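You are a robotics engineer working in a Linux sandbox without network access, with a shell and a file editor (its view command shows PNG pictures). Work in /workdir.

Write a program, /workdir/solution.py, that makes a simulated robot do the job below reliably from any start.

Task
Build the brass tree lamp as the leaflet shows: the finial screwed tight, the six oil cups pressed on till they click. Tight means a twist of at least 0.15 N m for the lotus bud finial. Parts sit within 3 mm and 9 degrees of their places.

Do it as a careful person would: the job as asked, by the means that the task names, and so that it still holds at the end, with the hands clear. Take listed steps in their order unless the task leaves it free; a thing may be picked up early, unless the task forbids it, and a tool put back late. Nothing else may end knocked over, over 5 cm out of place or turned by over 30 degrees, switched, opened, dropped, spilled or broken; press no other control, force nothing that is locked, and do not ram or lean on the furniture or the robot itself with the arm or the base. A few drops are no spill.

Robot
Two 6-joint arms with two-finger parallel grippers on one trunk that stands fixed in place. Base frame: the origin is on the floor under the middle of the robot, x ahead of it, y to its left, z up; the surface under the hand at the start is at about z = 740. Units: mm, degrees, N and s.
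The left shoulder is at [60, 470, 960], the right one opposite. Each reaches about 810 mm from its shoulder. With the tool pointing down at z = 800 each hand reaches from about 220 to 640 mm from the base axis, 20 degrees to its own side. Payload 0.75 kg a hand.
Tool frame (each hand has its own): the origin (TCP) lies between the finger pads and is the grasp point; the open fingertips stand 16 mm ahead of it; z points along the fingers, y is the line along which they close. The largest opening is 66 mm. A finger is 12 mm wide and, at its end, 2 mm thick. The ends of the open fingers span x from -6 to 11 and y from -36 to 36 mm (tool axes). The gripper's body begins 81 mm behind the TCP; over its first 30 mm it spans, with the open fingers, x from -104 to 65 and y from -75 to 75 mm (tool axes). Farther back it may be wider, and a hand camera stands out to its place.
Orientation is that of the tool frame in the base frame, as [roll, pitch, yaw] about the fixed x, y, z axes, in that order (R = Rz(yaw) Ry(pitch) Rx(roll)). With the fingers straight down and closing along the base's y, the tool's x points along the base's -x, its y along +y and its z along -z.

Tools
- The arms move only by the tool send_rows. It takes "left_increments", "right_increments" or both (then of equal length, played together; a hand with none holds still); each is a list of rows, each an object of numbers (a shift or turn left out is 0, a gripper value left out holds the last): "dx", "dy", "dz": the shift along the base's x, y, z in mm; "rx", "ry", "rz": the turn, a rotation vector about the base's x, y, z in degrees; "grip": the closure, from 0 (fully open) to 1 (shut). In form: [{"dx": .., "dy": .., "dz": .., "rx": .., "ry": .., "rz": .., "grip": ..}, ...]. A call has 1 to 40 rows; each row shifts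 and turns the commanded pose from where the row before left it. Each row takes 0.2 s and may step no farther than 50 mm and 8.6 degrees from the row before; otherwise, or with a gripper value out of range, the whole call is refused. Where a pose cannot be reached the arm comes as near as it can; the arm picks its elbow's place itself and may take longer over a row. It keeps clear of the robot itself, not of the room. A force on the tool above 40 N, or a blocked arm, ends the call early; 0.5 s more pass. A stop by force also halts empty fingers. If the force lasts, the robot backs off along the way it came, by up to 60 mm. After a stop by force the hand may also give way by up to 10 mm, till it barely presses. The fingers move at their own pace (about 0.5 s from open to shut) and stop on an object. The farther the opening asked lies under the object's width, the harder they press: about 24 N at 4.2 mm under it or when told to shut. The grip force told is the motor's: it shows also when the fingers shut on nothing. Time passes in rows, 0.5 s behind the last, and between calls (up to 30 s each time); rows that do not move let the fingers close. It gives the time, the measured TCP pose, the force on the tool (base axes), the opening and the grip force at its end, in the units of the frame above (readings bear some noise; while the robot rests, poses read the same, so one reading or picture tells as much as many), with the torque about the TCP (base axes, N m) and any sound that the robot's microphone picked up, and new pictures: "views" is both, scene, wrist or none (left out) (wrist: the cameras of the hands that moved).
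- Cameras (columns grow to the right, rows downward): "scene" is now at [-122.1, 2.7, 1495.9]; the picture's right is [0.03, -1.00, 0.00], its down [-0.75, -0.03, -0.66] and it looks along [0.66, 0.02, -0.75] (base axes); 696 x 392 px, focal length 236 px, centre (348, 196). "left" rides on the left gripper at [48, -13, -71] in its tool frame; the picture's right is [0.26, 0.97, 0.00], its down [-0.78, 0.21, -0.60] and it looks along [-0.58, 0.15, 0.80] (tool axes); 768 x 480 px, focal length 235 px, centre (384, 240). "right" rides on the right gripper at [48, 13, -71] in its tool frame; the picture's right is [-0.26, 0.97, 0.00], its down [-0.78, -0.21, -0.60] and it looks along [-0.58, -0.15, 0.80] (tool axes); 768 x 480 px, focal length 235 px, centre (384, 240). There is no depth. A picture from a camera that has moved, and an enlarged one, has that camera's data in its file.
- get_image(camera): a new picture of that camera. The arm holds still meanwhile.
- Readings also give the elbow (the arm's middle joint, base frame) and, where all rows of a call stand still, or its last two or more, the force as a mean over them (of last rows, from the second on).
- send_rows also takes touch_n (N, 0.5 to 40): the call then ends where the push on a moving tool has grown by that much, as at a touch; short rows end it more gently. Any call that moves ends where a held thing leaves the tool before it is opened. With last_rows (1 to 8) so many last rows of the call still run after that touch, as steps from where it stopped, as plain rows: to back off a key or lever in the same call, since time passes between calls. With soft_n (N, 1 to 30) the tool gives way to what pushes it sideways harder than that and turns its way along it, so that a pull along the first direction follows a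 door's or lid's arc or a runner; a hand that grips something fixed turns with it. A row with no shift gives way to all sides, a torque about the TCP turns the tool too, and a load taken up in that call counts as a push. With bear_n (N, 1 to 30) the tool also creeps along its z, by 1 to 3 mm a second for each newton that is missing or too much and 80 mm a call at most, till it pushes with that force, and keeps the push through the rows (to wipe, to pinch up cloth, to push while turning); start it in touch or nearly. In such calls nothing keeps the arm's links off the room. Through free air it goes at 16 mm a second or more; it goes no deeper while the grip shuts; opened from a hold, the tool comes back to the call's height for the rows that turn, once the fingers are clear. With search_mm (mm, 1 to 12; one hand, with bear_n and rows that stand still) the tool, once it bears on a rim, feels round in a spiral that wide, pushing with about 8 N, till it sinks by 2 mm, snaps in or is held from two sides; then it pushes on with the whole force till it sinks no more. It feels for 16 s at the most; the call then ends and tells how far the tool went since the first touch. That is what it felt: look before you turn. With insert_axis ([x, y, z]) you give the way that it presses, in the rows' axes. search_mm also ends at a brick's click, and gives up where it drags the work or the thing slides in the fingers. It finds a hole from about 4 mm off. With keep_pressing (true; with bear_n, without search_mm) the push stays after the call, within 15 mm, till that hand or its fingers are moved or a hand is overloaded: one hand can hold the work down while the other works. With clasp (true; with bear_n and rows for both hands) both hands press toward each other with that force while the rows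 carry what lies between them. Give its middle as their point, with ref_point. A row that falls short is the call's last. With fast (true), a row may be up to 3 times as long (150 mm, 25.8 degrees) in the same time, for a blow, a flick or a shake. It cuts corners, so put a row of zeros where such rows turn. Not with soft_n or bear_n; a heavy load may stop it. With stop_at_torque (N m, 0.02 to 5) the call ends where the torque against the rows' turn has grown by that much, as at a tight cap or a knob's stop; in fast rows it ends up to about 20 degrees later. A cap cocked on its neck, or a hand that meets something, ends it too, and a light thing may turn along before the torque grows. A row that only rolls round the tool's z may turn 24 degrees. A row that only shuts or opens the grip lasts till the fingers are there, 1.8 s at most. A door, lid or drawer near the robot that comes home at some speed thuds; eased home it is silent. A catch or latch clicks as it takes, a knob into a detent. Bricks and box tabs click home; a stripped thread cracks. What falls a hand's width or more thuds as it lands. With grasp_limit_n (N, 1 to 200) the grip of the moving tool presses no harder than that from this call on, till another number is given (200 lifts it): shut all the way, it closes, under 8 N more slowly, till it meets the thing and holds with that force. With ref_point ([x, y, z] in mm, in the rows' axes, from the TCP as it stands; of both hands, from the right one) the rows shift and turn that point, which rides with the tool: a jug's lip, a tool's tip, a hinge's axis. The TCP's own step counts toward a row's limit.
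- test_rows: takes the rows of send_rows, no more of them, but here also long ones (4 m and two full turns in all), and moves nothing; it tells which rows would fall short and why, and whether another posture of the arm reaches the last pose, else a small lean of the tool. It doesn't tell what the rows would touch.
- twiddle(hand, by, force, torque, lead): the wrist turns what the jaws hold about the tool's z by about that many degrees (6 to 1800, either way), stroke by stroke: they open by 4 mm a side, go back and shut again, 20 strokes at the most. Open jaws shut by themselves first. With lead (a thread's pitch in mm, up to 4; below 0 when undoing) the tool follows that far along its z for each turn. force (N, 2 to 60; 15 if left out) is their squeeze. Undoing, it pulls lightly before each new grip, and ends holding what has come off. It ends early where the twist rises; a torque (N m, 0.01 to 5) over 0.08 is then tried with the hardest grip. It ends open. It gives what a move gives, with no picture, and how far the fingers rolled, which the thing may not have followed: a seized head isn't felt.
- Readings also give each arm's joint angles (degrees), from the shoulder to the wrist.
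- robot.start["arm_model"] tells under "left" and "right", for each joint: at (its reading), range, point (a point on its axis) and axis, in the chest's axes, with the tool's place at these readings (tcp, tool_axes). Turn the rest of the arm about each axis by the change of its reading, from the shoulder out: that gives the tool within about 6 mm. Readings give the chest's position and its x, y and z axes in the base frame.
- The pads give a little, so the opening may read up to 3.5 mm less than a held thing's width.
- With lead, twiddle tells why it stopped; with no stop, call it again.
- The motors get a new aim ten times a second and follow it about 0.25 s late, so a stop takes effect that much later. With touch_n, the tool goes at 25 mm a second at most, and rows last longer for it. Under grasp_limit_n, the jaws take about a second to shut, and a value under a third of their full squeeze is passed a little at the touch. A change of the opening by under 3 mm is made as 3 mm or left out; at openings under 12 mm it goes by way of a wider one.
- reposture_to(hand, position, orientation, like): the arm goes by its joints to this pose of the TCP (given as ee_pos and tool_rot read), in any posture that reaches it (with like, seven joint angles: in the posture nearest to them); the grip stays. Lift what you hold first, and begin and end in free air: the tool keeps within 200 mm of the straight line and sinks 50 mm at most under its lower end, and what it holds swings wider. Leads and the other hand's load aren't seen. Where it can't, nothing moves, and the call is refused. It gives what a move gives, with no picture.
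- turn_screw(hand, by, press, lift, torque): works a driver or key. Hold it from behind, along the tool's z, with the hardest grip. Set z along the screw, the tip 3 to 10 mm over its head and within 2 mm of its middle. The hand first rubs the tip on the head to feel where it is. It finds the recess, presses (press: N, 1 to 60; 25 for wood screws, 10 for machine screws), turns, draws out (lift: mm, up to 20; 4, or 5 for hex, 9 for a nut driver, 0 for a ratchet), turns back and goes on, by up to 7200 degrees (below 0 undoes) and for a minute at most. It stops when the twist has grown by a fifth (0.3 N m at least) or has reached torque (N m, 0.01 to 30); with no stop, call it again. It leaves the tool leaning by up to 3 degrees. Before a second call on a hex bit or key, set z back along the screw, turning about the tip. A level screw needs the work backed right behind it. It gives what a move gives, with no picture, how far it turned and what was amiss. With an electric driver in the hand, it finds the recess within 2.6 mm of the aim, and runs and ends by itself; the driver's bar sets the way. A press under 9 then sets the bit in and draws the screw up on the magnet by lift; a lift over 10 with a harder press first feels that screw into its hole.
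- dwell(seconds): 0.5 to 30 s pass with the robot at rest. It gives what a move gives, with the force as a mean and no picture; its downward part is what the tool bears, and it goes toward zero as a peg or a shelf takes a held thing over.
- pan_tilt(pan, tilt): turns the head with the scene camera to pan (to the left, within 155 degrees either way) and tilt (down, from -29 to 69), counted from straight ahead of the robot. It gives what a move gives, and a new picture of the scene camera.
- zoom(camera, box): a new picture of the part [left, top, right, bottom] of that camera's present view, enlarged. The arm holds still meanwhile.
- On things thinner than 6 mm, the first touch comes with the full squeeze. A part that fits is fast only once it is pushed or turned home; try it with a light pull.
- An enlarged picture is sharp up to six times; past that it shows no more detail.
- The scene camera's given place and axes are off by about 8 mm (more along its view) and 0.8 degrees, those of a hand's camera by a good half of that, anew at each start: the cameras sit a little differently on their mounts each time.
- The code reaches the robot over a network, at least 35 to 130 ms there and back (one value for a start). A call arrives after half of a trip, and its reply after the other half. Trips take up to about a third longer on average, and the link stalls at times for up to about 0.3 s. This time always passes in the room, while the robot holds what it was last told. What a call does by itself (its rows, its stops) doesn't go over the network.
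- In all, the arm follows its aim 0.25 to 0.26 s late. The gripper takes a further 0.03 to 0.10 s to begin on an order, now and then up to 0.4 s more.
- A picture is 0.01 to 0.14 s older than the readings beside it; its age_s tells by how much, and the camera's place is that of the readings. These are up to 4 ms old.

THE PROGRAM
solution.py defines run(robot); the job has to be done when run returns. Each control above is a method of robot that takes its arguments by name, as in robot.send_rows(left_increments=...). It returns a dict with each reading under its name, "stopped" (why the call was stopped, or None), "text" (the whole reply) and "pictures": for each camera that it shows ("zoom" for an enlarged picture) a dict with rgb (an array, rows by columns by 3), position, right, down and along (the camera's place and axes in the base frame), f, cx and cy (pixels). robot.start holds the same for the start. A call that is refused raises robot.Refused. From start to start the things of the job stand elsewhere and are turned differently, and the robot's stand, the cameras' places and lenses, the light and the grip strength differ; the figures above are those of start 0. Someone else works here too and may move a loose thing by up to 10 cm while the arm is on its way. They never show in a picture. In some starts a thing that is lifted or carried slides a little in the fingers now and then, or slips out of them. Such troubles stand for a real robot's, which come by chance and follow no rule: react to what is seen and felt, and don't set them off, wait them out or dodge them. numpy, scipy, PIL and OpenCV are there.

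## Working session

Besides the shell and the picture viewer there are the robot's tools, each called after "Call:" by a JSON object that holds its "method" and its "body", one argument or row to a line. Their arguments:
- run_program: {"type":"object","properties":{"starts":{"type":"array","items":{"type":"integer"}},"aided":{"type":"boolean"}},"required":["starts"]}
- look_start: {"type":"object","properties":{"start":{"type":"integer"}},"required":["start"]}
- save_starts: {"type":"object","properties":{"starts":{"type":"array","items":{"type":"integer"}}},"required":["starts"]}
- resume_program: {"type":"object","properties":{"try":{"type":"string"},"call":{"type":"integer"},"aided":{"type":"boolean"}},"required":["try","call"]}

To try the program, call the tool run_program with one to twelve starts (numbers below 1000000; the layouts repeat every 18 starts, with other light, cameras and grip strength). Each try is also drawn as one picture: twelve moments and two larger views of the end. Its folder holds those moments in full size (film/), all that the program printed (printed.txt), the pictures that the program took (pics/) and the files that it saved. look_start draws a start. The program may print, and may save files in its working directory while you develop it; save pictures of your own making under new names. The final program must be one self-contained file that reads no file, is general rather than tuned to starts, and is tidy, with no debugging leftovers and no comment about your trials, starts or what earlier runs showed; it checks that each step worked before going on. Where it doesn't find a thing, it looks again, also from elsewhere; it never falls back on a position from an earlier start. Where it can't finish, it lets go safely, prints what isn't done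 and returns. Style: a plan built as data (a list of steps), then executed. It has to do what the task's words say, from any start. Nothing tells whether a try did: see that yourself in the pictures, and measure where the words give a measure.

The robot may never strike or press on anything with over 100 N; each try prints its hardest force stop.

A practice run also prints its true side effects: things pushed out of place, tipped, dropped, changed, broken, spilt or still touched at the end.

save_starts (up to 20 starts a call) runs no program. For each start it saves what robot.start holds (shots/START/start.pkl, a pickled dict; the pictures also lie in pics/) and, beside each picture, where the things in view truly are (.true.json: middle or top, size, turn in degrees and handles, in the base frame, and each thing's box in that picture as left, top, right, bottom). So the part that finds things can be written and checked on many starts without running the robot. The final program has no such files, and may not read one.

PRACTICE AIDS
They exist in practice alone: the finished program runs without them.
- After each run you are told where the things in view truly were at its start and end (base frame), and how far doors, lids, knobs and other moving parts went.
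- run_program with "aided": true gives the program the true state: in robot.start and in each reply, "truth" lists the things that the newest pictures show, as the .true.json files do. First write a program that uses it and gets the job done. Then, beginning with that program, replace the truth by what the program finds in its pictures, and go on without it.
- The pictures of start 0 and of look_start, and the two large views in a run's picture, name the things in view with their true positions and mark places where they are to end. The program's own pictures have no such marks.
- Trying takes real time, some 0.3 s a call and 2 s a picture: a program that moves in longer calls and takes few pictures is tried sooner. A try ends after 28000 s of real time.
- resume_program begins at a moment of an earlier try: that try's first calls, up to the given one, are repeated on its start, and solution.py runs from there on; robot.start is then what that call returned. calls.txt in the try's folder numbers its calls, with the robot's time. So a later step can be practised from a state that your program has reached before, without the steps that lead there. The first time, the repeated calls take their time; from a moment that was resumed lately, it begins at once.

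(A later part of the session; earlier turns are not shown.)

```bash
cd /workdir; cat src/j_skills.py; cat src/i_workshop.py
```

```text
# ---------------------------------------------------------------- taking parts up and putting them down

AWKWARD = 7.0  # by how much a plan may cost more than the best seating before a change of grasp is thought of


class Fetch(namedtuple("Fetch", "cost thing take via")):
    """How a part is taken; via: where it is put down to be taken anew, or None."""

    def __lt__(self, other):
        return self.cost < other.cost


def following(tool, old, new):
    """A tool pose, moved along with a part; a round part's spin doesn't count."""
    rotation = turn_between(old.frame, new.frame) if old.kind in PEG_REACH \
        else np.degrees(np.cross(old.frame[:3, 2], new.frame[:3, 2]))
    return shifted(turned(tool, rotation, old.middle), new.middle - old.middle)


def look_alikes(thing):
    """Kinds of parts, each with its axes, that a part may have been mistaken for."""
    if thing.kind in ROLLING:
        return [(kind, axes) for kind in ROLLING for turns in ways_to_lie(kind) for axes in turns]
    return [(thing.kind, tipped(thing.kind, bearing(thing.frame[:3, 0]), rest)) for rest in thing.shape.rests]


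def look_closely(shop, thing):
    """Refines where a loose part lies; if it isn't there as believed, takes note of what is seen instead."""
    others = shop.things(but=thing)
    views = shop.close_ups(thing.middle[None], thing.shape.radius + 14)
    if DEBUG: [snap(shop.rig,f'{shop.rig.robot._n}_{v.camera}',v,things=[(thing.kind,thing.frame)]) for v in views]
    fit = rest_fit(thing, views, others, shop.mat)
    if DEBUG: print('   closely',thing.kind,[v.camera for v in views],fit.thing.middle.round(1),(fit.thing.middle-thing.middle).round(1),round(fit.thing.tilt,1),round(fit.support,2),fit.sought,round(fit.merit))
    if 0.15 < fit.support < 0.62:
        rival = max((rest_fit(Thing(kind, shop.mat.lay(SHAPES[kind], fit.thing.middle, axes)), views, others, shop.mat)
                     for kind, axes in look_alikes(fit.thing)), key=lambda fit: fit.merit)
        if DEBUG: print('   rival',rival.thing.kind,round(rival.thing.tilt),round(rival.support,2),round(rival.merit))
        if rival.merit > 1.2 * fit.merit and rival.support > 0.5:
            shop.loose[shop.loose.index(thing)] = rival.thing
            raise Trouble(f"what was taken for a {thing.kind} looks different from close by")
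    if fit.support < 0.4:
        shop.loose.remove(thing)
        raise Trouble(f"the {thing.kind} is not where it was")
    thing.frame = fit.thing.frame


def squared_up(load):
    """A part's pose in the tool's frame, once the pads have centred it between them."""
    axis = load.frame[:3, 2]
    frame = turned(load.frame, np.degrees(np.cross(axis, axis * [1, 0, 1])), load.middle)
    if load.kind in PEG_REACH and abs(frame[1, 0]) < 0.55:
        frame = turned(frame, np.degrees(np.cross(frame[:3, 0], frame[:3, 0] * [1, 0, 1])), load.middle)
    return Thing(load.kind, shifted(frame, -Y * apply(frame, Z * GRIPS[load.kind].height)[1]))


def holds(shop, hand):
    load = shop.loads[hand]
    by_corners = load.kind in PEG_REACH and abs(load.frame[1, 0]) > 0.55
    return -5 < shop.rig.arms[hand].width - GRIPS[load.kind].width < (12 if by_corners else 3)


def check_grip(shop, hand):
    if not holds(shop, hand):
        raise Trouble(f"the {shop.loads[hand].kind} is not properly in the fingers")


def close_in(shop, thing, option, opening):
    """Brings the open fingers round a loose part, looking at it twice on the way; returns the tool's pose."""
    rig, hand, tool, believed = shop.rig, option.hand, option.tool, Thing(thing.kind, thing.frame)
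    shop.go_home(other(hand))
    shop.go(hand, shop.posture(hand, backed(tool, STANDOFF)))
    rig.grip(hand, opening)
    for far in (STANDOFF, 18):
        rig.settle(hand, backed(tool, far), 3.0)
        look_closely(shop, thing)
        tool = following(option.tool, believed, thing)
    rig.settle(hand, backed(tool, 7), 1.5)
    rig.settle(hand, tool, 1.0)
    shop.loose.remove(thing)
    return tool


def take(shop, thing, option):
    rig, hand = shop.rig, option.hand
    tool = close_in(shop, thing, option, GRIPS[thing.kind].opening)
    shop.loads[hand] = squared_up(Thing(thing.kind, inverse(rig.tool(hand)) @ thing.frame))
    rig.grip(hand, 0)
    if DEBUG: print('   gripped',rig.arms[hand].width,(inverse(rig.tool(hand)) @ thing.frame-shop.loads[hand].frame)[:3,3])
    check_grip(shop, hand)
    rig.slide(hand, shifted(tool, Z * 20), 6.0, rest=0)
    rig.slide(hand, shifted(backed(tool, STANDOFF), Z * 10))
    check_grip(shop, hand)


def free_places(shop, kind, rest, others, hands):
    """Poses in which a part can be left on the mat; those with room round them and in easy reach come first."""
    mat, shape = shop.mat, SHAPES[kind]
    taken = KDTree(np.concatenate([thing.points() for thing in others + shop.blind()])[:, :2])
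    yaws = range(0, 360, 30) if rest else range(0, 180, 20) if kind in PEG_REACH else [0]
    spots = table_points(15.0, MAT).reshape(-1, 3)
    spots = spots[(mat.inset(spots) > 20) & (taken.query(spots[:, :2])[0] > 35)]
    reach = np.max([np.linalg.norm((spots - shop.rig.arms[hand].chain.shoulder)[:, :2], axis=1) for hand in hands], axis=0)
    places, overhang = [], 0.7 * PEG_REACH.get(kind, 10)
    for yaw in yaws:
        axes = tipped(kind, yaw, rest)
        flat = ((shape.corners - shape.middle) @ axes.T)[:, :2]
        outlines = spots[:, None, :2] + flat[np.unique((flat / 8).round(), axis=0, return_index=True)[1]]
        room = np.minimum(taken.query(outlines)[0].min(axis=1), 3 * (mat.inset(outlines).min(axis=1) + overhang))
        merit = np.minimum(room, 60) + np.minimum(mat.inset(spots), 80) / 6 - np.maximum(np.abs(reach - 480) - 60, 0) / 4
        places += [(worth, yaw, spot, axes) for worth, gap, spot in zip(merit, room, spots) if gap > 14]
    given = []
    for _, yaw, spot, axes in sorted(places, key=lambda place: -place[0]):
        if all(yaw != other_yaw or length(spot - other_spot) > (50 if len(yaws) > 1 else 25) for other_yaw, other_spot in given):
            given.append((yaw, spot))
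            yield Thing(kind, mat.lay(shape, spot, axes))


def best_few(options):
    """Keys of each hand's least awkward options, at leans that differ."""
    keys = []
    for hand, lean in sorted(options, key=options.get):
        others = [other_lean for other_hand, other_lean in keys if other_hand == hand]
        if len(others) < 4 and all(abs(lean - other_lean) >= 15 for other_lean in others):
            keys.append((hand, lean))
    return keys


def relay(shop, others, thing, rest, takes, goals):
    """A way to put a part down among others so that it can be taken up again with one of the goals' grasps."""
    spaces = shop.spaces(others)
    takes = {(hand, lean): option for (hand, lean), option in takes.items() if abs(abs(lean) - rest) < 65}
    firsts, seconds, found = best_few(takes), best_few(goals), []
    hands = {hand for hand, _ in firsts[:1] + seconds[:1]}
    places = free_places(shop, thing.kind, rest, others, hands) if firsts and seconds else []
    loads = {key: squared_up(Thing(thing.kind, inverse(takes[key].tool) @ thing.frame)) for key in firsts}
    for place in islice(places, 250):
        gets = table_options(spaces, place, seconds, [0])
        if gets:
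            onward = min(gets[key].cost + goals[key].cost for key in gets)
            best = min(Fetch(takes[key].cost + leave_option(spaces[key[0]], loads[key], place).cost + onward,
                             thing, takes[key], place) for key in firsts)
            found += [best] * int(best.cost < np.inf)
        if len(found) == 5:
            break
    return min(found, default=None)


def change_of_grasp(shop, thing, seats):
    """A way to put a part down so that it can then be taken for its seat, or at least lies more upright."""
    others = shop.things(but=thing)
    takes, stages = any_options(shop.spaces(others), thing), [(0, seats)]
    if thing.tilt > 45:
        easy = easy_grasps(thing.kind)
        stages += [(0, easy) if thing.grasp == "hub" else (thing.side_rest, seats), (thing.side_rest, easy)]
    return next(filter(None, (relay(shop, others, thing, rest, takes, goals) for rest, goals in stages)), None)


def choose(shop, seat):
    """Which loose part of the seat's kind to take, how, and where to put it down if it has to be taken anew."""
    seats, plans = seat_options(shop.spaces(shop.lamp.things()), seat, all_grasps(seat.kind)), []
    candidates = sorted((thing for thing in shop.loose if thing.kind == seat.kind and seats),
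                        key=lambda thing: length(thing.middle - seat.frame[:3, 3]))
    for thing in candidates:
        takes = table_options(shop.spaces(shop.things(but=thing)), thing, seats) if thing.grasp == thing.kind else {}
        if DEBUG: print('  choose',thing.kind,thing.middle.round(),{k[0][0]+str(k[1]):(round(takes[k].cost,1),round(seats[k].cost,1),round(seats[k].above)) for k in takes})
        plans += [Fetch(takes[key].cost + 1.5 * seats[key].cost, thing, takes[key], None) for key in takes]
        if plans and min(plans).cost < 1.5 * min(seats.values()).cost + AWKWARD:
            return min(plans)
    for thing in candidates:
        plan = change_of_grasp(shop, thing, seats)
        if plan:
            if DEBUG: print('  relay',thing.kind,thing.middle.round(),plan.take.hand,round(plan.cost,1),plan.via.middle.round(),round(plan.via.tilt),round(bearing(plan.via.frame[:3,0])))
            return min(plans + [plan._replace(cost=plan.cost + 2)])
    return min(plans, default=None)


def put_down(shop, hand, places):
    """Leaves the held part at the first of some places that the hand can get to."""
    rig, load = shop.rig, shop.loads[hand]
    space = shop.space(hand, shop.things())
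    for place in places:
        option = leave_option(space, load, place)
        if option.cost < np.inf:
            break
    else:
        raise Trouble(f"there is no place to put the {load.kind} down")
    shop.go(hand, shop.posture(hand, shifted(backed(option.tool, STANDOFF), Z * 5)))
    rig.slide(hand, shifted(option.tool, Z * 20))
    rig.settle(hand, shifted(option.tool, Z * 6), 2.0)
    check_grip(shop, hand)
    rig.slide(hand, shifted(option.tool, -Z), 3.0, touching=True, rest=2)
    shop.loose.append(Thing(load.kind, shop.mat.lay(load.shape, shop.held(hand).middle, place.frame[:3, :3])))
    shop.loads[hand] = None
    rig.grip(hand, GRIPS[load.kind].opening)
    rig.slide(hand, backed(option.tool, STANDOFF))


def pulled(frame, peg, pull, swing, share=1.0):
    """A pose, moved along with an arm whose peg is pulled some way and swung about the vertical."""
    return shifted(turned(frame, Z * swing * share, peg), pull * share)


def plan_dragging(shop, arm):
    """A grasp of one of an arm's ends, and a pull after which its hub can be taken."""
    others, pulls = shop.things(but=arm), []
    spaces, taken = shop.spaces(others), KDTree(np.concatenate([thing.points() for thing in others])[:, :2])

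    def strain(hand, tools):
        way = [backed(tools[0], STANDOFF), *tools, backed(tools[-1], STANDOFF)]
        return spaces[hand].strain(way, GRIPS["peg"].opening, least=5)

    takes = {side: sorted(Option(cost + strain(hand, [tool]), hand, tool, 0)
                          for cost, tool in dish_grasps(arm, side) for hand in HANDS)[:12] for side in (1, -1)}
    for side, azimuth, far, swing in product([side for side in takes if takes[side][0].cost < 9], range(0, 360, 15),
                                             (25, 45, 70, 100, 130, 160), (0, 30, -30, 60, -60)):
        move = (apply(arm.frame, [side * PEG_REACH[arm.kind], 0, 16]), far * heading(azimuth), swing)
        way = [Thing(arm.kind, pulled(arm.frame, *move, share)) for share in np.linspace(0.15, 1, 8)]
        room = [taken.query(thing.corners()[::4, :2])[0].min() for thing in way]
        if min(room) > 6 and shop.mat.inset(way[-1].middle) > 14:
            pulls.append((30 / min(room) + 90 / room[-1] + far / 100 + abs(swing) / 60, len(pulls), side, move, way[-1]))
    for _, _, side, move, end in sorted(pulls)[:400]:
        if len(table_options(spaces, end, all_grasps(arm.kind), [0])) > 2:
            for option in takes[side]:
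                if strain(option.hand, [pulled(option.tool, *move, share) for share in np.linspace(0, 1, 5)]) < 8:
                    return option, move
    return None, None


def drag(shop, arm):
    """Pulls an arm whose hub no hand can get at to a better place by one of its ends; returns whether it could."""
    rig, (option, move) = shop.rig, plan_dragging(shop, arm)
    if not option:
        return False
    if DEBUG: print('  drag',option.hand,move)
    end = pulled(close_in(shop, arm, option, GRIPS["peg"].opening), *move)
    rig.grip(option.hand, 0)
    rig.slide(option.hand, shifted(end, Z), 6.0, touching=True)
    rig.grip(option.hand, GRIPS["peg"].opening)
    rig.slide(option.hand, backed(end, STANDOFF))
    shop.go_home(option.hand)
    return True


def fetch(shop, seat):
    """Returns the hand that holds a part for the seat, after as many changes of grasp as that takes."""
    for hand in HANDS:
        if shop.loads[hand] and shop.loads[hand].kind == seat.kind:
            return hand
    for _ in range(5):
        things = shop.look_for(seat.kind)
        plan = choose(shop, seat)
        if not plan and seat.kind in PEG_REACH and drag(shop, things[0]):
            continue
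        if not plan:
            break
        take(shop, plan.thing, plan.take)
        if not plan.via:
            return plan.take.hand
        put_down(shop, plan.take.hand, [plan.via])
        shop.go_home(plan.take.hand)
    raise Trouble(f"no {seat.kind} can be brought to its place")


# ---------------------------------------------------------------- what is where

STOCK = Counter({"drip plate": 1, "long arm": 1, "middle arm": 1, "short arm": 1, "top bowl": 1,
                 "cup": 6, "bead": 4, "finial": 1})
PARK = (280, 480, 1080, 0, 0)  # poses of the left tool as x, y, z, azimuth, lean; the right one mirrors them
CALIBRATION_POSES = (
    (240, 450, 900, 50, -20), (460, 400, 870, 20, 55), (540, 190, 1040, 45, 45), (430, 180, 1050, 30, -16),
    (400, 180, 1030, -50, 10), (380, 400, 1030, -50, 10), (540, 440, 870, -120, -20), (570, 380, 870, -100, 55),
    (590, 350, 870, -45, 55), (380, 360, 900, -20, 10), (290, 470, 900, -60, 45))
LOOKOUTS = ((500, 300, 1000, -60, -10), (380, 400, 1020, -30, -15), (330, 200, 1020, -50, -15))


def mirrored(hand, x, y, z, azimuth, lean):
    return pose([x, y * SIDE[hand], z], tool_axes(azimuth * SIDE[hand], lean))


def other(hand):
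    return HANDS[1 - HANDS.index(hand)]


class Lamp:
    """The foot, whose x runs square to a face of the rod, and the parts on it, in the foot's frame."""

    def __init__(self, frame):
        self.frame = self.first_frame = frame
        self.parts, self.twist = [Thing("foot", np.eye(4))], 0.0

    def placed(self, part):
        return Thing(part.kind, self.frame @ part.frame, part.shape)

    def things(self):
        return [self.placed(part) for part in self.parts + [Thing("rod", np.eye(4), ROD)]]

    def part(self, kind):
        return next(part for part in self.parts if part.kind == kind)

    def arms(self):
        return [part for part in self.parts if part.kind in PEG_REACH]

    def peg(self, place):
        """The peg that is nearest to a place."""
        ends = [apply(arm.frame, [side * PEG_REACH[arm.kind], 0, 16]) for arm in self.arms() for side in (1, -1)]
        return Thing("peg", pose(min(ends, key=lambda end: length(end - place))))

    def swing(self, arm, seen):
        """Takes note of how an arm is seen to stand within its play on the rod."""
        arm.frame = pose(arm.frame[:3, 3], turn(Z * (bearing(seen.frame[:3, 0]) - bearing(self.frame[:3, 0]))))
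        for cup in self.parts:
            if cup.kind == "cup":
                cup.frame = self.peg(cup.frame[:3, 3]).frame

    def column(self):
        """The foot and the round parts on the rod, as one thing."""
        parts = [part for part in self.parts if part.kind in ("foot", "drip plate", "bead", "finial")]
        return Thing("lamp", self.frame, Shape([apply(part.frame, piece) for part in parts
                                                for piece in part.shape.pieces], rough=0.3))

    def branches(self):
        return [thing for thing in self.things() if thing.kind in ("top bowl", "cup", *PEG_REACH)]

    @property
    def bare_from(self):
        return max(part.corners()[:, 2].max() for part in self.parts if part.kind != "cup")


class Workshop:
    """The robot with what it knows of the table, the lamp and what its hands hold."""

    def __init__(self, robot):
        self.rig = Rig(robot)
        self.mat = self.lamp = None
        self.furniture, self.mishap = Shape(FURNITURE), False
        self.leaflet, self.loose, self.loads = [], [], dict.fromkeys(HANDS)
        self.homes = {hand: self.posture(hand, mirrored(hand, *PARK)) for hand in HANDS}

    def things(self, but=None):
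        return [thing for thing in self.loose + (self.lamp.things() if self.lamp else []) if thing is not but]

    def held(self, hand):
        load = self.loads[hand]
        return Thing(load.kind, self.rig.tool(hand) @ load.frame)

    def missing(self):
        present = self.loose + self.lamp.parts + [load for load in self.loads.values() if load]
        return STOCK - Counter(thing.kind for thing in present)

    # ---- moving about

    def space(self, hand, things, other_at=None, slack=SLACK):
        bodies = self.rig.bodies(other(hand), other_at)
        return Space(self.rig.arms[hand].chain, hand, things + bodies, self.furniture, slack)

    def spaces(self, things, slack=0.0):
        """What each arm has to keep clear of while the other one is at its home."""
        return {hand: self.space(hand, things, self.homes[other(hand)], slack) for hand in HANDS}

    def path(self, hand, q):
        rig, load, space = self.rig, self.loads[hand], self.space(hand, self.things())
        for margin, pace in ((22, 1.1), (12, 0.7), (5, 0.4)):
            if corners := space.route(rig.joints(hand), q, rig.arms[hand].width, load, margin):
                return rig.sweep(hand, corners, min(pace, 0.8) if load else pace)
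        raise Trouble(f"there is no free way for the {hand} arm")

    def posture(self, hand, tool):
        q = self.rig.arms[hand].chain.posture(tool, 6.0)
        if q is None:
            raise Trouble("a pose is out of reach")
        return q

    def go(self, hand, q):
        if np.abs(q - self.rig.joints(hand)).max() > 2.5:
            self.rig.move({hand: self.path(hand, q)})

    def park(self):
        for hand in sorted(HANDS, key=lambda hand: -SIDE[hand] * self.rig.tool(hand)[1, 3]):
            self.go(hand, self.posture(hand, mirrored(hand, *PARK)))

    def choose_homes(self):
        """Each hand's home is where its camera looks down on the lamp from that arm's side."""
        for hand in HANDS:
            chain, centre = self.rig.arms[hand].chain, self.lamp.frame[:3, 3]
            space, options = Space(chain, hand, self.things(), self.furniture), []
            for swing in range(0, 61, 15):
                azimuth = bearing(centre - chain.shoulder) - SIDE[hand] * swing
                for lean in (25, 35, 45):
                    tool = pose(centre - 270 * heading(azimuth) + Z * 290, tool_axes(azimuth, lean))
                    cost = space.strain([tool], OPEN, least=30) + abs(wrap(azimuth + 70 * SIDE[hand])) / 40
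                    options.append(Option(cost + abs(lean - 40) / 30, hand, tool, 0))
            self.homes[hand] = self.posture(hand, min(options).tool)

    def go_home(self, hand):
        self.go(hand, self.homes[hand])
        if not self.loads[hand] and self.rig.arms[hand].width < OPEN - 4:
            self.rig.grip(hand, OPEN)

    def go_homes(self):
        for hand in HANDS:
            self.go_home(hand)

    # ---- looking

    def tiles(self):
        """Enlarged pictures of the scene camera that cover the table."""
        return [self.rig.zoom("scene", np.array([[x, y, MAT]]), 150) for x in (650, 370) for y in (430, 0, -430)]

    def close_ups(self, points, margin, cameras=HANDS + ("scene",)):
        """Enlarged pictures of some points from the cameras that can see them."""
        views = []
        for camera in cameras:
            lens = self.rig.lens(camera)
            if not all(lens.hides(point) for point in points):
                views.append(self.rig.zoom(camera, points, margin))
        return [view for view in views if view]

    def blind(self):
        return [Thing("leaflet", np.eye(4), Shape([piece], spacing=15.0)) for piece in self.leaflet]

    def find_lamp(self, tiles, helpers):
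        self.mat = Mat(tiles)
        self.leaflet = find_leaflet(tiles, self.mat)
        self.furniture = Shape(FURNITURE + [self.mat.piece] + self.leaflet)
        feet = survey(tiles, helpers, [], Counter(["foot"]), self.mat, self.blind())
        if not feet:
            raise Trouble("the lamp's foot is not to be seen")
        self.lamp = Lamp(pose(feet[0].frame[:3, 3], turn(Z * 90)))

    def set_up(self):
        """Calibrates the arms and cameras on the table, and finds everything on it."""
        rig, self.lamp, self.loose = self.rig, None, []
        rig.move({hand: rig.sweep(hand, [rig.joints(hand) - [0, 9, 0, 0, 0, 0],
                                         self.posture(hand, mirrored(hand, *PARK))]) for hand in HANDS})
        rig.turn_head(0, 50)
        tiles, views = self.tiles(), []
        self.find_lamp(tiles, [])
        for numbers in CALIBRATION_POSES + (PARK,):
            postures = {hand: self.posture(hand, mirrored(hand, *numbers)) for hand in HANDS}
            paths = {hand: self.path(hand, q) for hand, q in postures.items()
                     if self.space(hand, self.things()).gap(q, OPEN) > 25}
            if paths:
                reply = rig.play(paths, rest=2, views="wrist")
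                views += [rig.view(hand, reply["pictures"][hand]) for hand in paths]
        agreeing = rig.calibration.fit(tiles, views)
        if min(agreeing.values()) < 5:
            raise Trouble("the cameras can't be brought to agree")
        self.find_lamp(tiles, views)
        self.loose = survey(tiles, views, self.things(), STOCK, self.mat, self.blind())
        self.choose_homes()
        rig.move({hand: self.path(hand, self.homes[hand]) for hand in HANDS})

    def refresh(self):
        """Forgets the loose parts that are seen to be gone, and looks for all that are missing."""
        tiles, needed = self.tiles(), STOCK - Counter(part.kind for part in self.lamp.parts)
        self.loose = [thing for thing in self.loose if thing.kind in needed]
        for thing in list(self.loose):
            for tile in sharpest(tiles, thing.middle, 1):
                seen, brass, _ = brass_areas(thing, tile, sight(tile, thing, self.things(but=thing)))
                if seen > 250 and brass < 0.5 * seen:
                    self.loose.remove(thing)
        self.loose += survey(tiles, [], self.things(), self.missing(), self.mat, self.blind())

    def look_for(self, kind):
        """The loose parts of a kind; looks from the head, and if there is none, from other places."""
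        def known():
            return [thing for thing in self.loose if thing.kind == kind]

        self.refresh()
        if known():
            return known()
        self.park()
        self.refresh()
        for numbers, hand in product(LOOKOUTS, HANDS):
            q = self.posture(hand, mirrored(hand, *numbers))
            if not known() and self.space(hand, self.things()).gap(q, OPEN) > 25:
                self.go(hand, q)
                self.loose += survey([self.rig.look(hand)], self.tiles(), self.things(), self.missing(), self.mat,
                                     self.blind())
                self.park()
        self.go_homes()
        if not known():
            raise Trouble(f"no {kind} is to be seen")
        return known()

    def rod_marks(self, views, leeway=0, hiding=()):
        """Where the views show the rod; its turn is measured too, within a leeway."""
        lamp = self.lamp
        yaw, marks = sight_rod(lamp.frame, lamp.bare_from, views, lamp.branches() + list(hiding),
                               bearing(lamp.frame[:3, 0]) + np.arange(-leeway, leeway + 0.1, 0.5))
        if marks:
            lamp.frame = pose(lamp.frame[:3, 3], turn(Z * yaw))
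        return marks

    def fit_lamp(self, views, reaches, marks=None, more=()):
        """Fits the lamp's place, and more things along with it."""
        lamp, others = self.lamp, self.loose + self.lamp.branches()
        fit = Fit([(lamp.column(), doubt([3, 3, 1], [0.01] * 3))] + list(more), views,
                  others + [Thing("rod", lamp.frame, Shape(ROD.pieces[:1]))] * int(lamp.bare_from < 100), reaches, marks)
        if DEBUG: print('   lamp',fit.things[0].frame[:3,3],round(bearing(lamp.frame[:3,0]),1),len(views),len(marks or ()),fit.found.round(),fit.sought,fit.values.round(1))
        if fit.found[0] < 0.3 * (fit.sought[0] - 50):
            raise Trouble("the lamp is not where it was")
        lamp.frame = pose(fit.things[0].frame[:3, 3], lamp.frame[:3, :3])
        return fit

    def fit_arms(self, views):
        """Measures how the arms stand; what goes beyond their play is a turn of the whole lamp."""
        lamp = self.lamp
        others = self.loose + [lamp.placed(part) for part in lamp.parts if part.kind not in PEG_REACH]
        fit = Fit([(lamp.placed(arm), doubt([1, 1, 1], [0.4, 0.4, 4])) for arm in lamp.arms()], views, others,
                  (6, 4, 2.5, 1.5))
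        if fit.found.sum() < 0.25 * (fit.sought.sum() - 50):
            raise Trouble("the lamp's arms are not where they were")
        if DEBUG: print('   arms',[round(bearing(t.frame[:3,0]),1) for t in fit.things],fit.found.round(),fit.sought,fit.values.round(1))
        swing = np.mean([wrap(bearing(seen.frame[:3, 0]) - bearing(lamp.frame[:3, 0]), 90) for seen in fit.things])
        lamp.frame = spun(lamp.frame, swing if abs(swing) > 4 else 0)
        for arm, seen in zip(lamp.arms(), fit.things):
            lamp.swing(arm, seen)

    def sight_lamp(self, leeway):
        """Measures the lamp's place and turn, by its arms or else by its rod; returns the pictures of it."""
        lamp = self.lamp
        views = self.close_ups(apply(lamp.frame, [Z * 10, Z * ROD_TOP]), 45)
        for _ in range(3):
            if lamp.arms():
                points = np.concatenate([arm.points() for arm in lamp.arms()])
                by = best_turn(lamp.frame, points[np.hypot(*points.T[:2]) > 40], views, self.loose + [lamp.column()])
                lamp.frame = spun(lamp.frame, by if abs(by) > 5 else 0)
            if length(self.fit_lamp(views, (8, 5, 3, 2)).values[:2]) < 3.5:
                break
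        self.fit_lamp(views, (3, 2, 1.2), self.rod_marks(views, 0 if lamp.arms() else leeway))
        if lamp.arms():
            self.fit_arms(views)
        return views

    def check_lamp(self):
        """Sights the lamp, searching the table for it if it has moved."""
        try:
            return self.sight_lamp(8)
        except Trouble:
            tiles = self.tiles()
            evidence = brass_from_above(tiles, self.blind())
            for _ in range(3):
                column = self.lamp.column()
                middle = best_match(column, tiles[0], evidence, TABLE_AREA[0])[1]
                self.lamp.frame = shifted(self.lamp.frame, middle - column.middle)
            self.sight_lamp(45)
            return self.sight_lamp(8)
```

```bash
cd /workdir; cat src/h_planning.py; cat src/g_survey.py; cat dev/sim.py
```

```text
# ---------------------------------------------------------------- planning

FAR = 35.0  # gaps wider than this are not told apart
FURNITURE = [block((0, 1200), (-900, 900), (600, TABLE)), block((-300, 205), (-700, 700), (700, 845))]  # table, stand
Grip = namedtuple("Grip", "height width opening")  # where a part is held, its width there, the fingers' opening
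GRIPS = {"drip plate": Grip(15.5, 23.4, 42), "top bowl": Grip(15, 22.4, 35), "bead": Grip(14, 26.8, 43),
         "cup": Grip(23, 37, 53), "finial": Grip(19, 26.6, 43), "rod": Grip(185, 9, 36), "peg": Grip(1, 20, 38),
         "hub": Grip(9.5, 24, 42), **dict.fromkeys(PEG_REACH, Grip(13.5, 24, 42))}
ROLLING = ("bead", "cup", "finial")
STANDOFF = 55.0  # how far from a part the hand stops to look
SLACK = 3.0  # how far a step that is under way may eat into the margins that its plan kept
HOVER = 14.0  # how far above the rod or a peg a part stops to be lined up


class Option(namedtuple("Option", "cost hand tool above")):
    """A way to take or leave a part; above: how far the tool stays over the usual height."""

    def __lt__(self, other):
        return self.cost < other.cost


class Seat(namedtuple("Seat", "kind frame rise slide")):
    """Where a part goes; it is put on from rise above, and may slide the last way by itself."""

    def frames(self):
        spins = (0, 180) if self.kind in PEG_REACH else range(0, 360, 5 if self.kind == "cup" else 15)
        return [spun(self.frame, spin) for spin in spins]


class Space:
    """What one arm has to keep clear of; slack: how far it may eat into the margins that plans keep."""

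    def __init__(self, chain, hand, things, furniture, slack=0.0):
        self.chain, self.hand, self.furniture, self.slack = chain, hand, furniture, slack
        self.points = np.concatenate([thing.points() for thing in things] + [np.zeros((1, 3))])
        self.high = self.points[self.points[:, 2] > MAT + 40]

    def room(self, body):
        """The gap round a body; the furniture's flat faces count as a little farther off."""
        local = apply(inverse(body.frame), self.points)
        near = local[np.all((local > body.shape.low - FAR) & (local < body.shape.high + FAR), axis=1)]
        return min(body.shape.distances(near).min(initial=FAR), self.furniture.distances(body.points()).min() + 5)

    def gap(self, q, width, load=None):
        """The gap round the forearm, the gripper and its load (a thing in the tool's frame)."""
        elbow, wrist, tool = self.chain.links(q)
        along, offsets = unit(wrist - elbow), self.high - elbow
        offsets -= np.clip(offsets @ along, 0, FOREARM)[:, None] * along
        gap = min(np.linalg.norm(offsets, axis=1).min(initial=99) - LINK_RADIUS,
                  self.room(Thing("gripper", tool, gripper(self.hand, round(width)))))
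        return min(gap, self.room(Thing(load.kind, tool @ load.frame))) if load else gap

    def free(self, start, end, width, load, margin):
        """Whether the straight way in joint space keeps a margin, or near its ends as much as they do."""
        reach = np.abs(end - start) @ np.radians([600, 550, 450, 220, 260, 150]) * 0.6 + 1e-6
        first, last = self.gap(start, width, load), self.gap(end, width, load)
        done, gap = 0.0, first
        while done < reach:
            need = min(margin, first - 2 + 0.1 * done, last - 2 + 0.1 * (reach - done))
            if gap < need:
                return False
            done += max(gap - need, 8) + 4
            gap = self.gap(start + (end - start) * min(done / reach, 1), width, load)
        return True

    def route(self, start, end, width, load, margin):
        """Corners of a free way between two postures, the end included; None if there is none."""
        if self.free(start, end, width, load, margin):
            return [end]
        random, nodes = np.random.default_rng(0), [start, end]
        for spread in np.repeat([10, 18, 28], 90):
            q = start + (end - start) * np.clip(random.uniform(-0.3, 1.3), 0, 1) + random.normal(0, spread, 6)
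            q[1] -= abs(random.normal(0, spread / 2))
            if len(nodes) < 70 and self.chain.spare(q) > 0 and self.gap(q, width, load) > margin + 3:
                nodes.append(q)
        nodes = np.array(nodes)
        costs = np.linalg.norm((nodes[:, None] - nodes) * [1, 1, 1, 0.5, 0.5, 0.4], axis=2) + 8
        checked = set()
        while True:
            totals, onward = dijkstra(costs, indices=1, return_predecessors=True)
            if np.isinf(totals[0]):
                return None
            way = [0]
            while way[-1] != 1:
                way.append(onward[way[-1]])
            for a, b in zip(way, way[1:]):
                if (a, b) not in checked and not self.free(nodes[a], nodes[b], width, load, margin):
                    costs[a, b] = costs[b, a] = 0
                    break
                checked.add((a, b))
            else:
                return list(nodes[way[1:]])

    def strain(self, tools, width, load=None, least=4.0):
        """How awkward a sequence of tool poses is; infinite where it can't be done."""
        postures = []
        for tool in tools:
            postures.append(self.chain.posture(tool, self.slack))
            if postures[-1] is None:
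                return np.inf
        postures, gap = np.array(postures), FAR
        if np.abs(np.diff(postures, axis=0)).max(initial=0) > 50:
            return np.inf
        for q in postures:
            gap = min(gap, self.gap(q, width, load))
            if gap < least - self.slack / 2:
                return np.inf
        return (11 / gap) ** 1.5 + (15 / postures[:, 4].min()) ** 2 + (32 / postures[:, 2].min()) ** 4 \
            + (np.abs(postures[:, [3, 5]]).max() / 150) ** 2 + max(3 - min(map(self.chain.spare, postures)), 0) / 4


def hold(kind, lean):
    """The tool's pose in the frame of a part that it holds at a lean from the part's axis."""
    axes, short = (tool_axes(90, lean), 15) if kind == "hub" else (tool_axes(0, lean), 0)  # short of the hub's tubes
    return pose(Z * GRIPS[kind].height - axes @ (PAD + Z * short), axes)


@lru_cache(maxsize=None)
def leans(kind):
    """The leans at which the open gripper fits round a part."""
    if kind == "hub":
        return [side * lean for lean in range(40, 171, 10) for side in (1, -1)]
    fingers = gripper("left", GRIPS[kind].opening)
    fitting = [lean for lean in range(-40, 141, 5) if fingers.distances(
        apply(inverse(hold(kind, lean)), SHAPES[kind].points)).min() > (0.5 if SHAPES[kind].dish else 5)]
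    return [lean for lean in fitting if lean % 10 == 0 or lean + 5 not in fitting or lean - 5 not in fitting]


def all_grasps(kind):
    return [(hand, lean) for hand in HANDS for lean in leans(kind)]


def easy_grasps(kind):
    """The grasps with which an upright part can go almost anywhere, with their costs."""
    return {(hand, lean): Option(abs(lean) / 30, hand, None, 0) for hand, lean in all_grasps(kind) if 30 <= lean <= 60}


def alike(thing):
    """The poses of a part that look the same as its own."""
    frames = [thing.frame]
    if thing.kind == "bead" and thing.tilt > 45:
        frames.append(turned(thing.frame, thing.frame[:3, 0] * 180, thing.middle))
    for frame in frames:
        if thing.kind in PEG_REACH:
            spins = (0, 180)
        else:
            spins = bearing(frame[2, :3]) + np.array([0, 180]) if thing.tilt % 155 > 25 else np.arange(0, 360, 15)
        for spin in spins:
            yield spun(frame, spin)


def grasps(thing, lean, swivels):
    """The tool poses that hold a part at a lean with the fingers closing about level, swivelled about the vertical."""
    return [turned(frame @ hold(thing.grasp, lean), Z * swivel, apply(frame, Z * GRIPS[thing.grasp].height))
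            for frame in alike(thing) for swivel in swivels]


def dish_grasps(arm, side):
    """The tool poses with the fingers on either side of the dish at one end of an arm, each with a cost."""
    dish = arm.frame @ pose([side * PEG_REACH[arm.kind], 0, 16])
    return [(abs(swivel) / 40, spun(dish, spin + swivel) @ hold("peg", lean))
            for swivel, spin, lean in product((0, 20, -20, 40, -40), (0, 180), (20, 35, 50, 65, -25))]


def backed(tool, distance):
    """A tool pose some way back along the way in, which runs between the fingers and the vertical."""
    return shifted(tool, unit(1.2 * Z - tool[:3, 2]) * distance)


def withdrawn(tool):
    """A tool pose from which the open fingers are clear of what they held on the lamp."""
    return shifted(tool, -45 * unit(tool[:3, 2] * [1, 1, 0.4]))


def table_options(spaces, thing, allowed, heights=(0, 3.5, 6.5), swivels=(0,)):
    """For each hand and lean, the least awkward way to take a part up from the table."""
    options = {}
    for raised in heights:
        for hand, lean in allowed:
            for tool in grasps(thing, lean, swivels):
                tool = shifted(tool, Z * raised)
                cost = raised / 2 + spaces[hand].strain([backed(tool, far) for far in (0, 18, STANDOFF)],
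                                                        GRIPS[thing.kind].opening, least=4 if raised else 6)
                if cost < options.get((hand, lean), (np.inf,))[0]:
                    options[hand, lean] = Option(cost, hand, tool, raised)
        if len(options) >= 3:
            break
    return options


def any_options(spaces, thing):
    """Ways to take a part up at all: if need be askew, so that the pads turn it, or by the corners of its hub."""
    for swivel in (0, 15, 25) + (45,) * (thing.grasp in PEG_REACH):
        options = table_options(spaces, thing, all_grasps(thing.grasp), swivels={swivel, -swivel})
        if options:
            break
    return options


def leave_option(space, load, place):
    """The least awkward way to put a load (a thing in the tool's frame) down at a place."""
    return min(Option(space.strain([backed(tool, far) for far in (0, 18, STANDOFF)], GRIPS[load.kind].opening),
                      space.hand, tool, 0) for tool in (frame @ inverse(load.frame) for frame in alike(place)))


def seat_option(space, seat, tool):
    """How awkward it is to bring a part down to its seat with the tool ending at a pose, or at the lowest
    height above that where there is room; from there the part has to slide down the rod by itself."""
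    opening, best = GRIPS[seat.kind].opening, Option(np.inf, space.hand, tool, 0)
    cost = space.strain([shifted(tool, Z * (seat.rise + HOVER))], opening)
    for height in np.linspace(seat.rise, 0, int(seat.rise / 16) + 2):
        here = shifted(tool, Z * height)
        cost = max(cost, space.strain([here], opening)) if cost < np.inf else cost
        if cost == np.inf:
            break
        if height <= seat.slide and cost + height / 25 < best.cost \
                and space.strain([here, withdrawn(here)], opening) < np.inf:
            best = Option(cost + height / 25, space.hand, tool, height)
    return best


def seat_options(spaces, seat, allowed):
    """For each hand and lean, the least awkward way to seat a part."""
    options = {}
    for hand, lean in allowed:
        best = min(seat_option(spaces[hand], seat, frame @ hold(seat.kind, lean)) for frame in seat.frames())
        if best.cost < np.inf:
            options[hand, lean] = best
    return options


# ---------------------------------------------------------------- finding the parts on the table

SURVEY_STEP, SURVEY_HEIGHT, UNSEEN = 2.0, 758.0, -0.15


class Mat:
    def __init__(self, scene_views):
        box = mat_box(top_view(scene_views, table_points(2.0, MAT), 8))
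        corners = TABLE_AREA[0] + 2.0 * cv2.boxPoints(box)[:, ::-1].astype(float)
        self.centre, sides = corners.mean(axis=0), corners[[1, 3]] - corners[0]
        self.axes, self.half = unit(sides), np.linalg.norm(sides, axis=1) / 2 + 3
        outline = self.centre + (self.half * [[1, 1], [1, -1], [-1, -1], [-1, 1]]) @ self.axes
        self.piece = np.array([[x, y, z] for x, y in outline for z in (TABLE - 50, MAT)])

    def inset(self, points):
        """How far inside the mat's edge points lie."""
        return (self.half - np.abs((points[..., :2] - self.centre) @ self.axes.T)).min(axis=-1)

    def floor(self, points):
        return np.where(self.inset(points) > 0, MAT, TABLE)

    def lay(self, shape, spot, axes):
        """The pose of a shape that lies with its middle over a spot."""
        lowest = ((shape.corners - shape.middle) @ axes[2]).min()
        return pose(np.array([*spot[:2], self.floor(np.asarray(spot)) - lowest]) - axes @ shape.middle, axes)

    def gap(self, thing):
        """How far a thing's lowest point is above what it lies on."""
        corners = thing.corners()
        return (corners[:, 2] - self.floor(corners)).min()

    def straddled_by(self, thing):
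        insets = self.inset(thing.corners())
        return insets.min() < 4 and insets.max() > -4


def find_leaflet(scene_views, mat):
    """A wedge round the leaflet, which stands behind the mat and leans away from the robot."""
    points = table_points(2.0, TABLE)
    colours = top_view(scene_views, points, 8)
    red, blue = tints(colours)
    white = (np.abs(red) < 0.14) & (blue > -0.3) & (colours[..., 1] > 0.9 * np.median(colours[mat.inset(points) > 0, 1]))
    white &= (points[..., 0] > mat.centre[0]) & (mat.inset(points) < 0) & (np.abs(points[..., 1] - mat.centre[1]) < 330)
    white = cv2.morphologyEx(np.uint8(white), cv2.MORPH_OPEN, np.ones((4, 4)))
    columns = np.flatnonzero(white.sum(axis=0) > 8)
    if len(columns) < 40:
        return []
    x, y, _ = points[white.argmax(axis=0)[columns], columns].T
    slope = np.median((x[30:] - x[:-30]) / (y[30:] - y[:-30]))
    front = np.median(x - slope * y)
    ends = y[np.abs(x - slope * y - front) < 6][[0, -1]] + [-15, 15]
    return [np.array([[front + slope * end + back, end, height]
                      for end in ends for back, height in ((-5, TABLE), (45, 985), (250, TABLE))])]


def ways_to_lie(kind):
    """For each way that a part can lie, the axes at each yaw that looks different."""
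    for rest in SHAPES[kind].rests:
        if kind in PEG_REACH:
            yaws = np.arange(0, 180, 400 / SHAPES[kind].radius)
        elif 0 < rest < 170:
            yaws = np.arange(0, 180 if kind == "bead" else 360, 24)
        else:
            yaws = np.arange(0, 72, 12) if kind == "top bowl" else [0]
        yield [tipped(kind, yaw, rest) for yaw in yaws]


def flattened(things, view, origin):
    """The outlines of things as cells (column, row) of a top view."""
    return [((view.hit(pixels, SURVEY_HEIGHT)[:, :2] - origin) / SURVEY_STEP + 0.5)[:, ::-1]
            for thing in things for _, pixels in hulls(thing, view) if view.rays(pixels)[:, 2].max() < -0.1]


def shadow(things, view, margin):
    """The cells of a top view that things cover."""
    cells = np.zeros(((TABLE_AREA[1] - TABLE_AREA[0]) / SURVEY_STEP).astype(int), np.uint8)
    return grown(fill(cells, flattened(things, view, TABLE_AREA[0])), margin)


def brass_from_above(spotters, ignored):
    """A top view from 1 for brass to -1 for none, and about 0 where there is no telling."""
    colours = top_view(spotters, table_points(SURVEY_STEP, SURVEY_HEIGHT), 3 * SURVEY_STEP)
    brass = cv2.morphologyEx(brassiness(colours), cv2.MORPH_CLOSE, np.ones((3, 3)))
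    unseen = (colours.sum(axis=-1) == 0) | shadow(spotters[0].robot + list(ignored), spotters[0], 1)
    return np.where(unseen, UNSEEN, 2 * brass - 1).astype(np.float32)


def best_match(thing, view, evidence, origin):
    """Slides a thing over a top view: its best score, and where its middle is then."""
    flats = flattened([thing], view, origin)
    low, high = np.floor(np.concatenate(flats).min(axis=0)), np.ceil(np.concatenate(flats).max(axis=0))
    stamp = fill(np.zeros((high - low + 1)[::-1].astype(int), np.uint8), [flat - low for flat in flats])
    if np.any(np.array(stamp.shape) > evidence.shape):
        return -np.inf, thing.middle
    _, score, _, cell = cv2.minMaxLoc(cv2.matchTemplate(evidence, stamp.astype(np.float32), cv2.TM_CCORR))
    return score, thing.middle + [*((cell - low)[::-1] * SURVEY_STEP), 0]


def rest_fit(thing, views, others, mat):
    """Fits a part that lies on the table, where at the mat's edge it may lean; returns it with its merit."""
    on_edge = mat.straddled_by(thing)
    tilt = 15 if on_edge else 4 if thing.tilt > 20 else 0.3
    fit = Fit([(thing, doubt([5, 5, 6 if on_edge else 1.2], [tilt, tilt, 20]))], views, others,
              (8, 6, 4, 3, 2, 1.2) if on_edge else (6, 4, 2, 1.2))
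    seen, brass, beside = sum((brass_areas(fit.thing, views[index], sights)
                               for (_, index), sights in fit.sights.items()), np.zeros(3))
    fit.merit = fit.support ** 0.5 * max(2.5 * brass - 1.5 * seen - beside, 0)
    if abs(mat.gap(fit.thing)) > (6 if on_edge else 4):
        fit.merit *= 0.6
    if (fit.thing.tilt > 35) != (thing.kind == "finial"):
        fit.merit *= 0.92 if fit.thing.tilt < 150 else 0.8
    return fit


def sharpest(views, point, count):
    """The views that show a place on the table best."""
    clear = [view for view in views if view.depth(point) > 25 and view.inside(view.project(point), 10)
             and angle(view.eye - point, Z) < 70 and not view.hides(point)]
    return sorted(clear, key=lambda view: length(point - view.eye) / view.focal)[:count]


def identify(spot, view, evidence, origin, views, others, kinds, mat):
    """The fit of the kind of part, and way to lie, that explains a patch of brass best."""
    guesses = []
    for kind in kinds:
        shape = SHAPES[kind]
        for turns in ways_to_lie(kind):
            matches = sorted(((*best_match(Thing(kind, mat.lay(shape, spot, axes)), view, evidence, origin), axes)
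                              for axes in turns), key=lambda match: -match[0])
            guesses += [(score, Thing(kind, mat.lay(shape, middle, axes))) for score, middle, axes in matches[:2]]
    least = max(0.6 * max(score for score, _ in guesses), 40)
    fits = [rest_fit(thing, views, others, mat) for score, thing in guesses if score > least]
    if DEBUG>1: print('   ',[(f.thing.kind,round(f.thing.tilt),round(f.support,2),round(f.merit)) for f in sorted(fits,key=lambda f:-f.merit)[:5]])
    return max(fits, key=lambda fit: fit.merit, default=None)


def survey(spotters, helpers, known, wanted, mat, blind=()):
    """Finds wanted parts (a Counter of kinds) as brass that the known things don't explain.

    The spotters are pictures from one place; the helpers, from other places, serve to tell parts apart."""
    view, evidence = spotters[0], brass_from_above(spotters, blind)
    found, tried, known = [], np.zeros(evidence.shape, bool), list(known)
    while kinds := list(wanted - Counter(thing.kind for thing in found)):
        evidence[shadow(known, view, 1)] = UNSEEN
        solid = cv2.morphologyEx(np.uint8((evidence > 0) & ~tried), cv2.MORPH_OPEN, np.ones((3, 3)))
        count, labels, stats, centres = cv2.connectedComponentsWithStats(solid)
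        if count < 2 or stats[1:, cv2.CC_STAT_AREA].max() < 60:
            break
        label = 1 + stats[1:, cv2.CC_STAT_AREA].argmax()
        left, top, wide, high, _ = stats[label]
        row, column = max(top - 70, 0), max(left - 70, 0)
        window = np.s_[row:top + high + 70, column:left + wide + 70]
        spot = np.append(TABLE_AREA[0] + centres[label, ::-1] * SURVEY_STEP, SURVEY_HEIGHT)
        views = sorted(spotters, key=lambda view: np.abs(view.project(spot) / view.size - 0.5).max())[:1]
        fit = identify(spot, view, np.where(grown(labels[window] == label, 3), evidence[window],
                                            np.minimum(evidence[window], 0.4)),
                       TABLE_AREA[0] + np.array([row, column]) * SURVEY_STEP,
                       views + sharpest(helpers, spot, 3), known, kinds, mat)
        if DEBUG: print(stats[label,4],fit and (fit.thing.kind,fit.thing.middle.round(),round(fit.thing.tilt),round(fit.support,2),fit.sought))
        if fit and fit.support > 0.3 and fit.merit > 0 and shadow([fit.thing], view, 1)[labels == label].sum() > 30:
            found.append(fit.thing)
            known += [fit.thing] + [Thing("rod", fit.thing.frame, ROD)] * (fit.thing.kind == "foot")
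        else:
            tried |= labels == label
    return found
from lay import *
def room(shop,out):
  for thing,lamp in list(in_the_way(shop)):
    p=way_out(shop,thing,lamp)
    for _ in range(3):
      if p is None and thing.kind in PEG_REACH:
        o,m=plan_dragging(shop,thing)
        if o: thing.frame=pulled(thing.frame,*m);out.append('DRAG');p=way_out(shop,thing,lamp)
    out.append(f'ROOM[{thing.kind},{p and round(p.cost,1)}]')
    if p: shop.loose.remove(thing);shop.loose.append(p.via)
def seat_of(shop,st):
    k,h=st.kind,st.place[2]
    return Seat(k,shop.lamp.frame@st.part().frame,*((9,0) if k=='cup' else (ROD_TOP-h,max(ROD_SHOULDER-25-h,0))))
def get(shop,st):
    k=st.kind;seat=seat_of(shop,st);o=k.split()[0][:2]+':'
    for i in range(5):
        f=choose(shop,seat)
        if not f and k in PEG_REACH:
            t=[t for t in shop.loose if t.kind==k][0];op,m=plan_dragging(shop,t)
            if op: t.frame=pulled(t.frame,*m);o+='D';continue
        if not f: return o+'FAIL'
        shop.loose.remove(f.thing);o+=f"{f.take.hand[0]}{angle(-f.take.tool[:3,2],f.thing.frame[:3,2]):.0f}"+('^' if f.take.above else '')+('(%.0f)'%f.cost if f.cost>9 else '')
        if f.via is None: return o
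        shop.loose.append(f.via);o+='>'
    return o+'FAIL'
def tight(shop):
    spaces,plans=shop.spaces([t for t in shop.things() if t.kind!='finial']),[]
    for hand in HANDS:
        cost,tools=plan_strokes(spaces[hand],shop.lamp.frame@pose((0,0,218)))
        if cost<np.inf:
            s=plan_steadying(shop,other(hand),[shop.posture(hand,t) for t in (tools[0],tools[len(tools)//2],tools[-1])])
            plans.append((cost+min(s.cost,30)/3,hand,len(tools),cost,s))
    if not plans: return 'TIGHTFAIL'
    _,h,n,c,s=min(plans,key=lambda p:p[0]);return f'T:{h[0]}{n}({c:.0f},{s.cost:.0f},z{s.tool[2,3]:.0f},l{angle(-s.tool[:3,2],Z):.0f})'
def whole(shop,hook=None):
  t0=time.time();f0=shop.lamp.frame;f0=shop.lamp.frame=pose(f0[:3,3],turn(Z*(45+(bearing(f0[:3,0])-45)%90)));out=[]
  by=min((0,12,-12,22,-22),key=lambda by:trouble_with_cups(shop,spun(f0,by))+abs(by)/12);shop.lamp.frame=spun(f0,by);out.append(f'turn{by}')
  for st in PLAN:
    if st.skill is MAKE_ROOM: room(shop,out)
    if st.skill is TIGHTEN: shop.lamp.parts[-1].frame=pose(st.place);out.append(tight(shop));shop.lamp.frame=spun(shop.lamp.frame,-5)
    if st.skill is PRESS_HOME:
        cup=shop.lamp.placed(shop.lamp.parts[-1]);c=plan_pressing(shop.spaces([t for t in shop.things() if length(t.middle-cup.middle)>1],SLACK),cup).cost
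        if c>8: out.append('PRESS%.0f'%c)
    if st.skill not in(THREAD,SET_ON_PEG): continue
    if hook: hook(shop,st,out)
    if any(t.kind==st.kind for t in shop.loose): out.append(get(shop,st))
    elif not seat_options(shop.spaces(shop.lamp.things()),seat_of(shop,st),all_grasps('cup')): out.append('SEATFAIL')
    shop.lamp.parts.append(st.part())
  return '%.0fs '%(time.time()-t0)+' '.join(out)
if __name__=='__main__':
  for s in sys.argv[1:]: print(s,whole(undump(s,1) if '_' in s else fake_shop(int(s))),flush=True)
```

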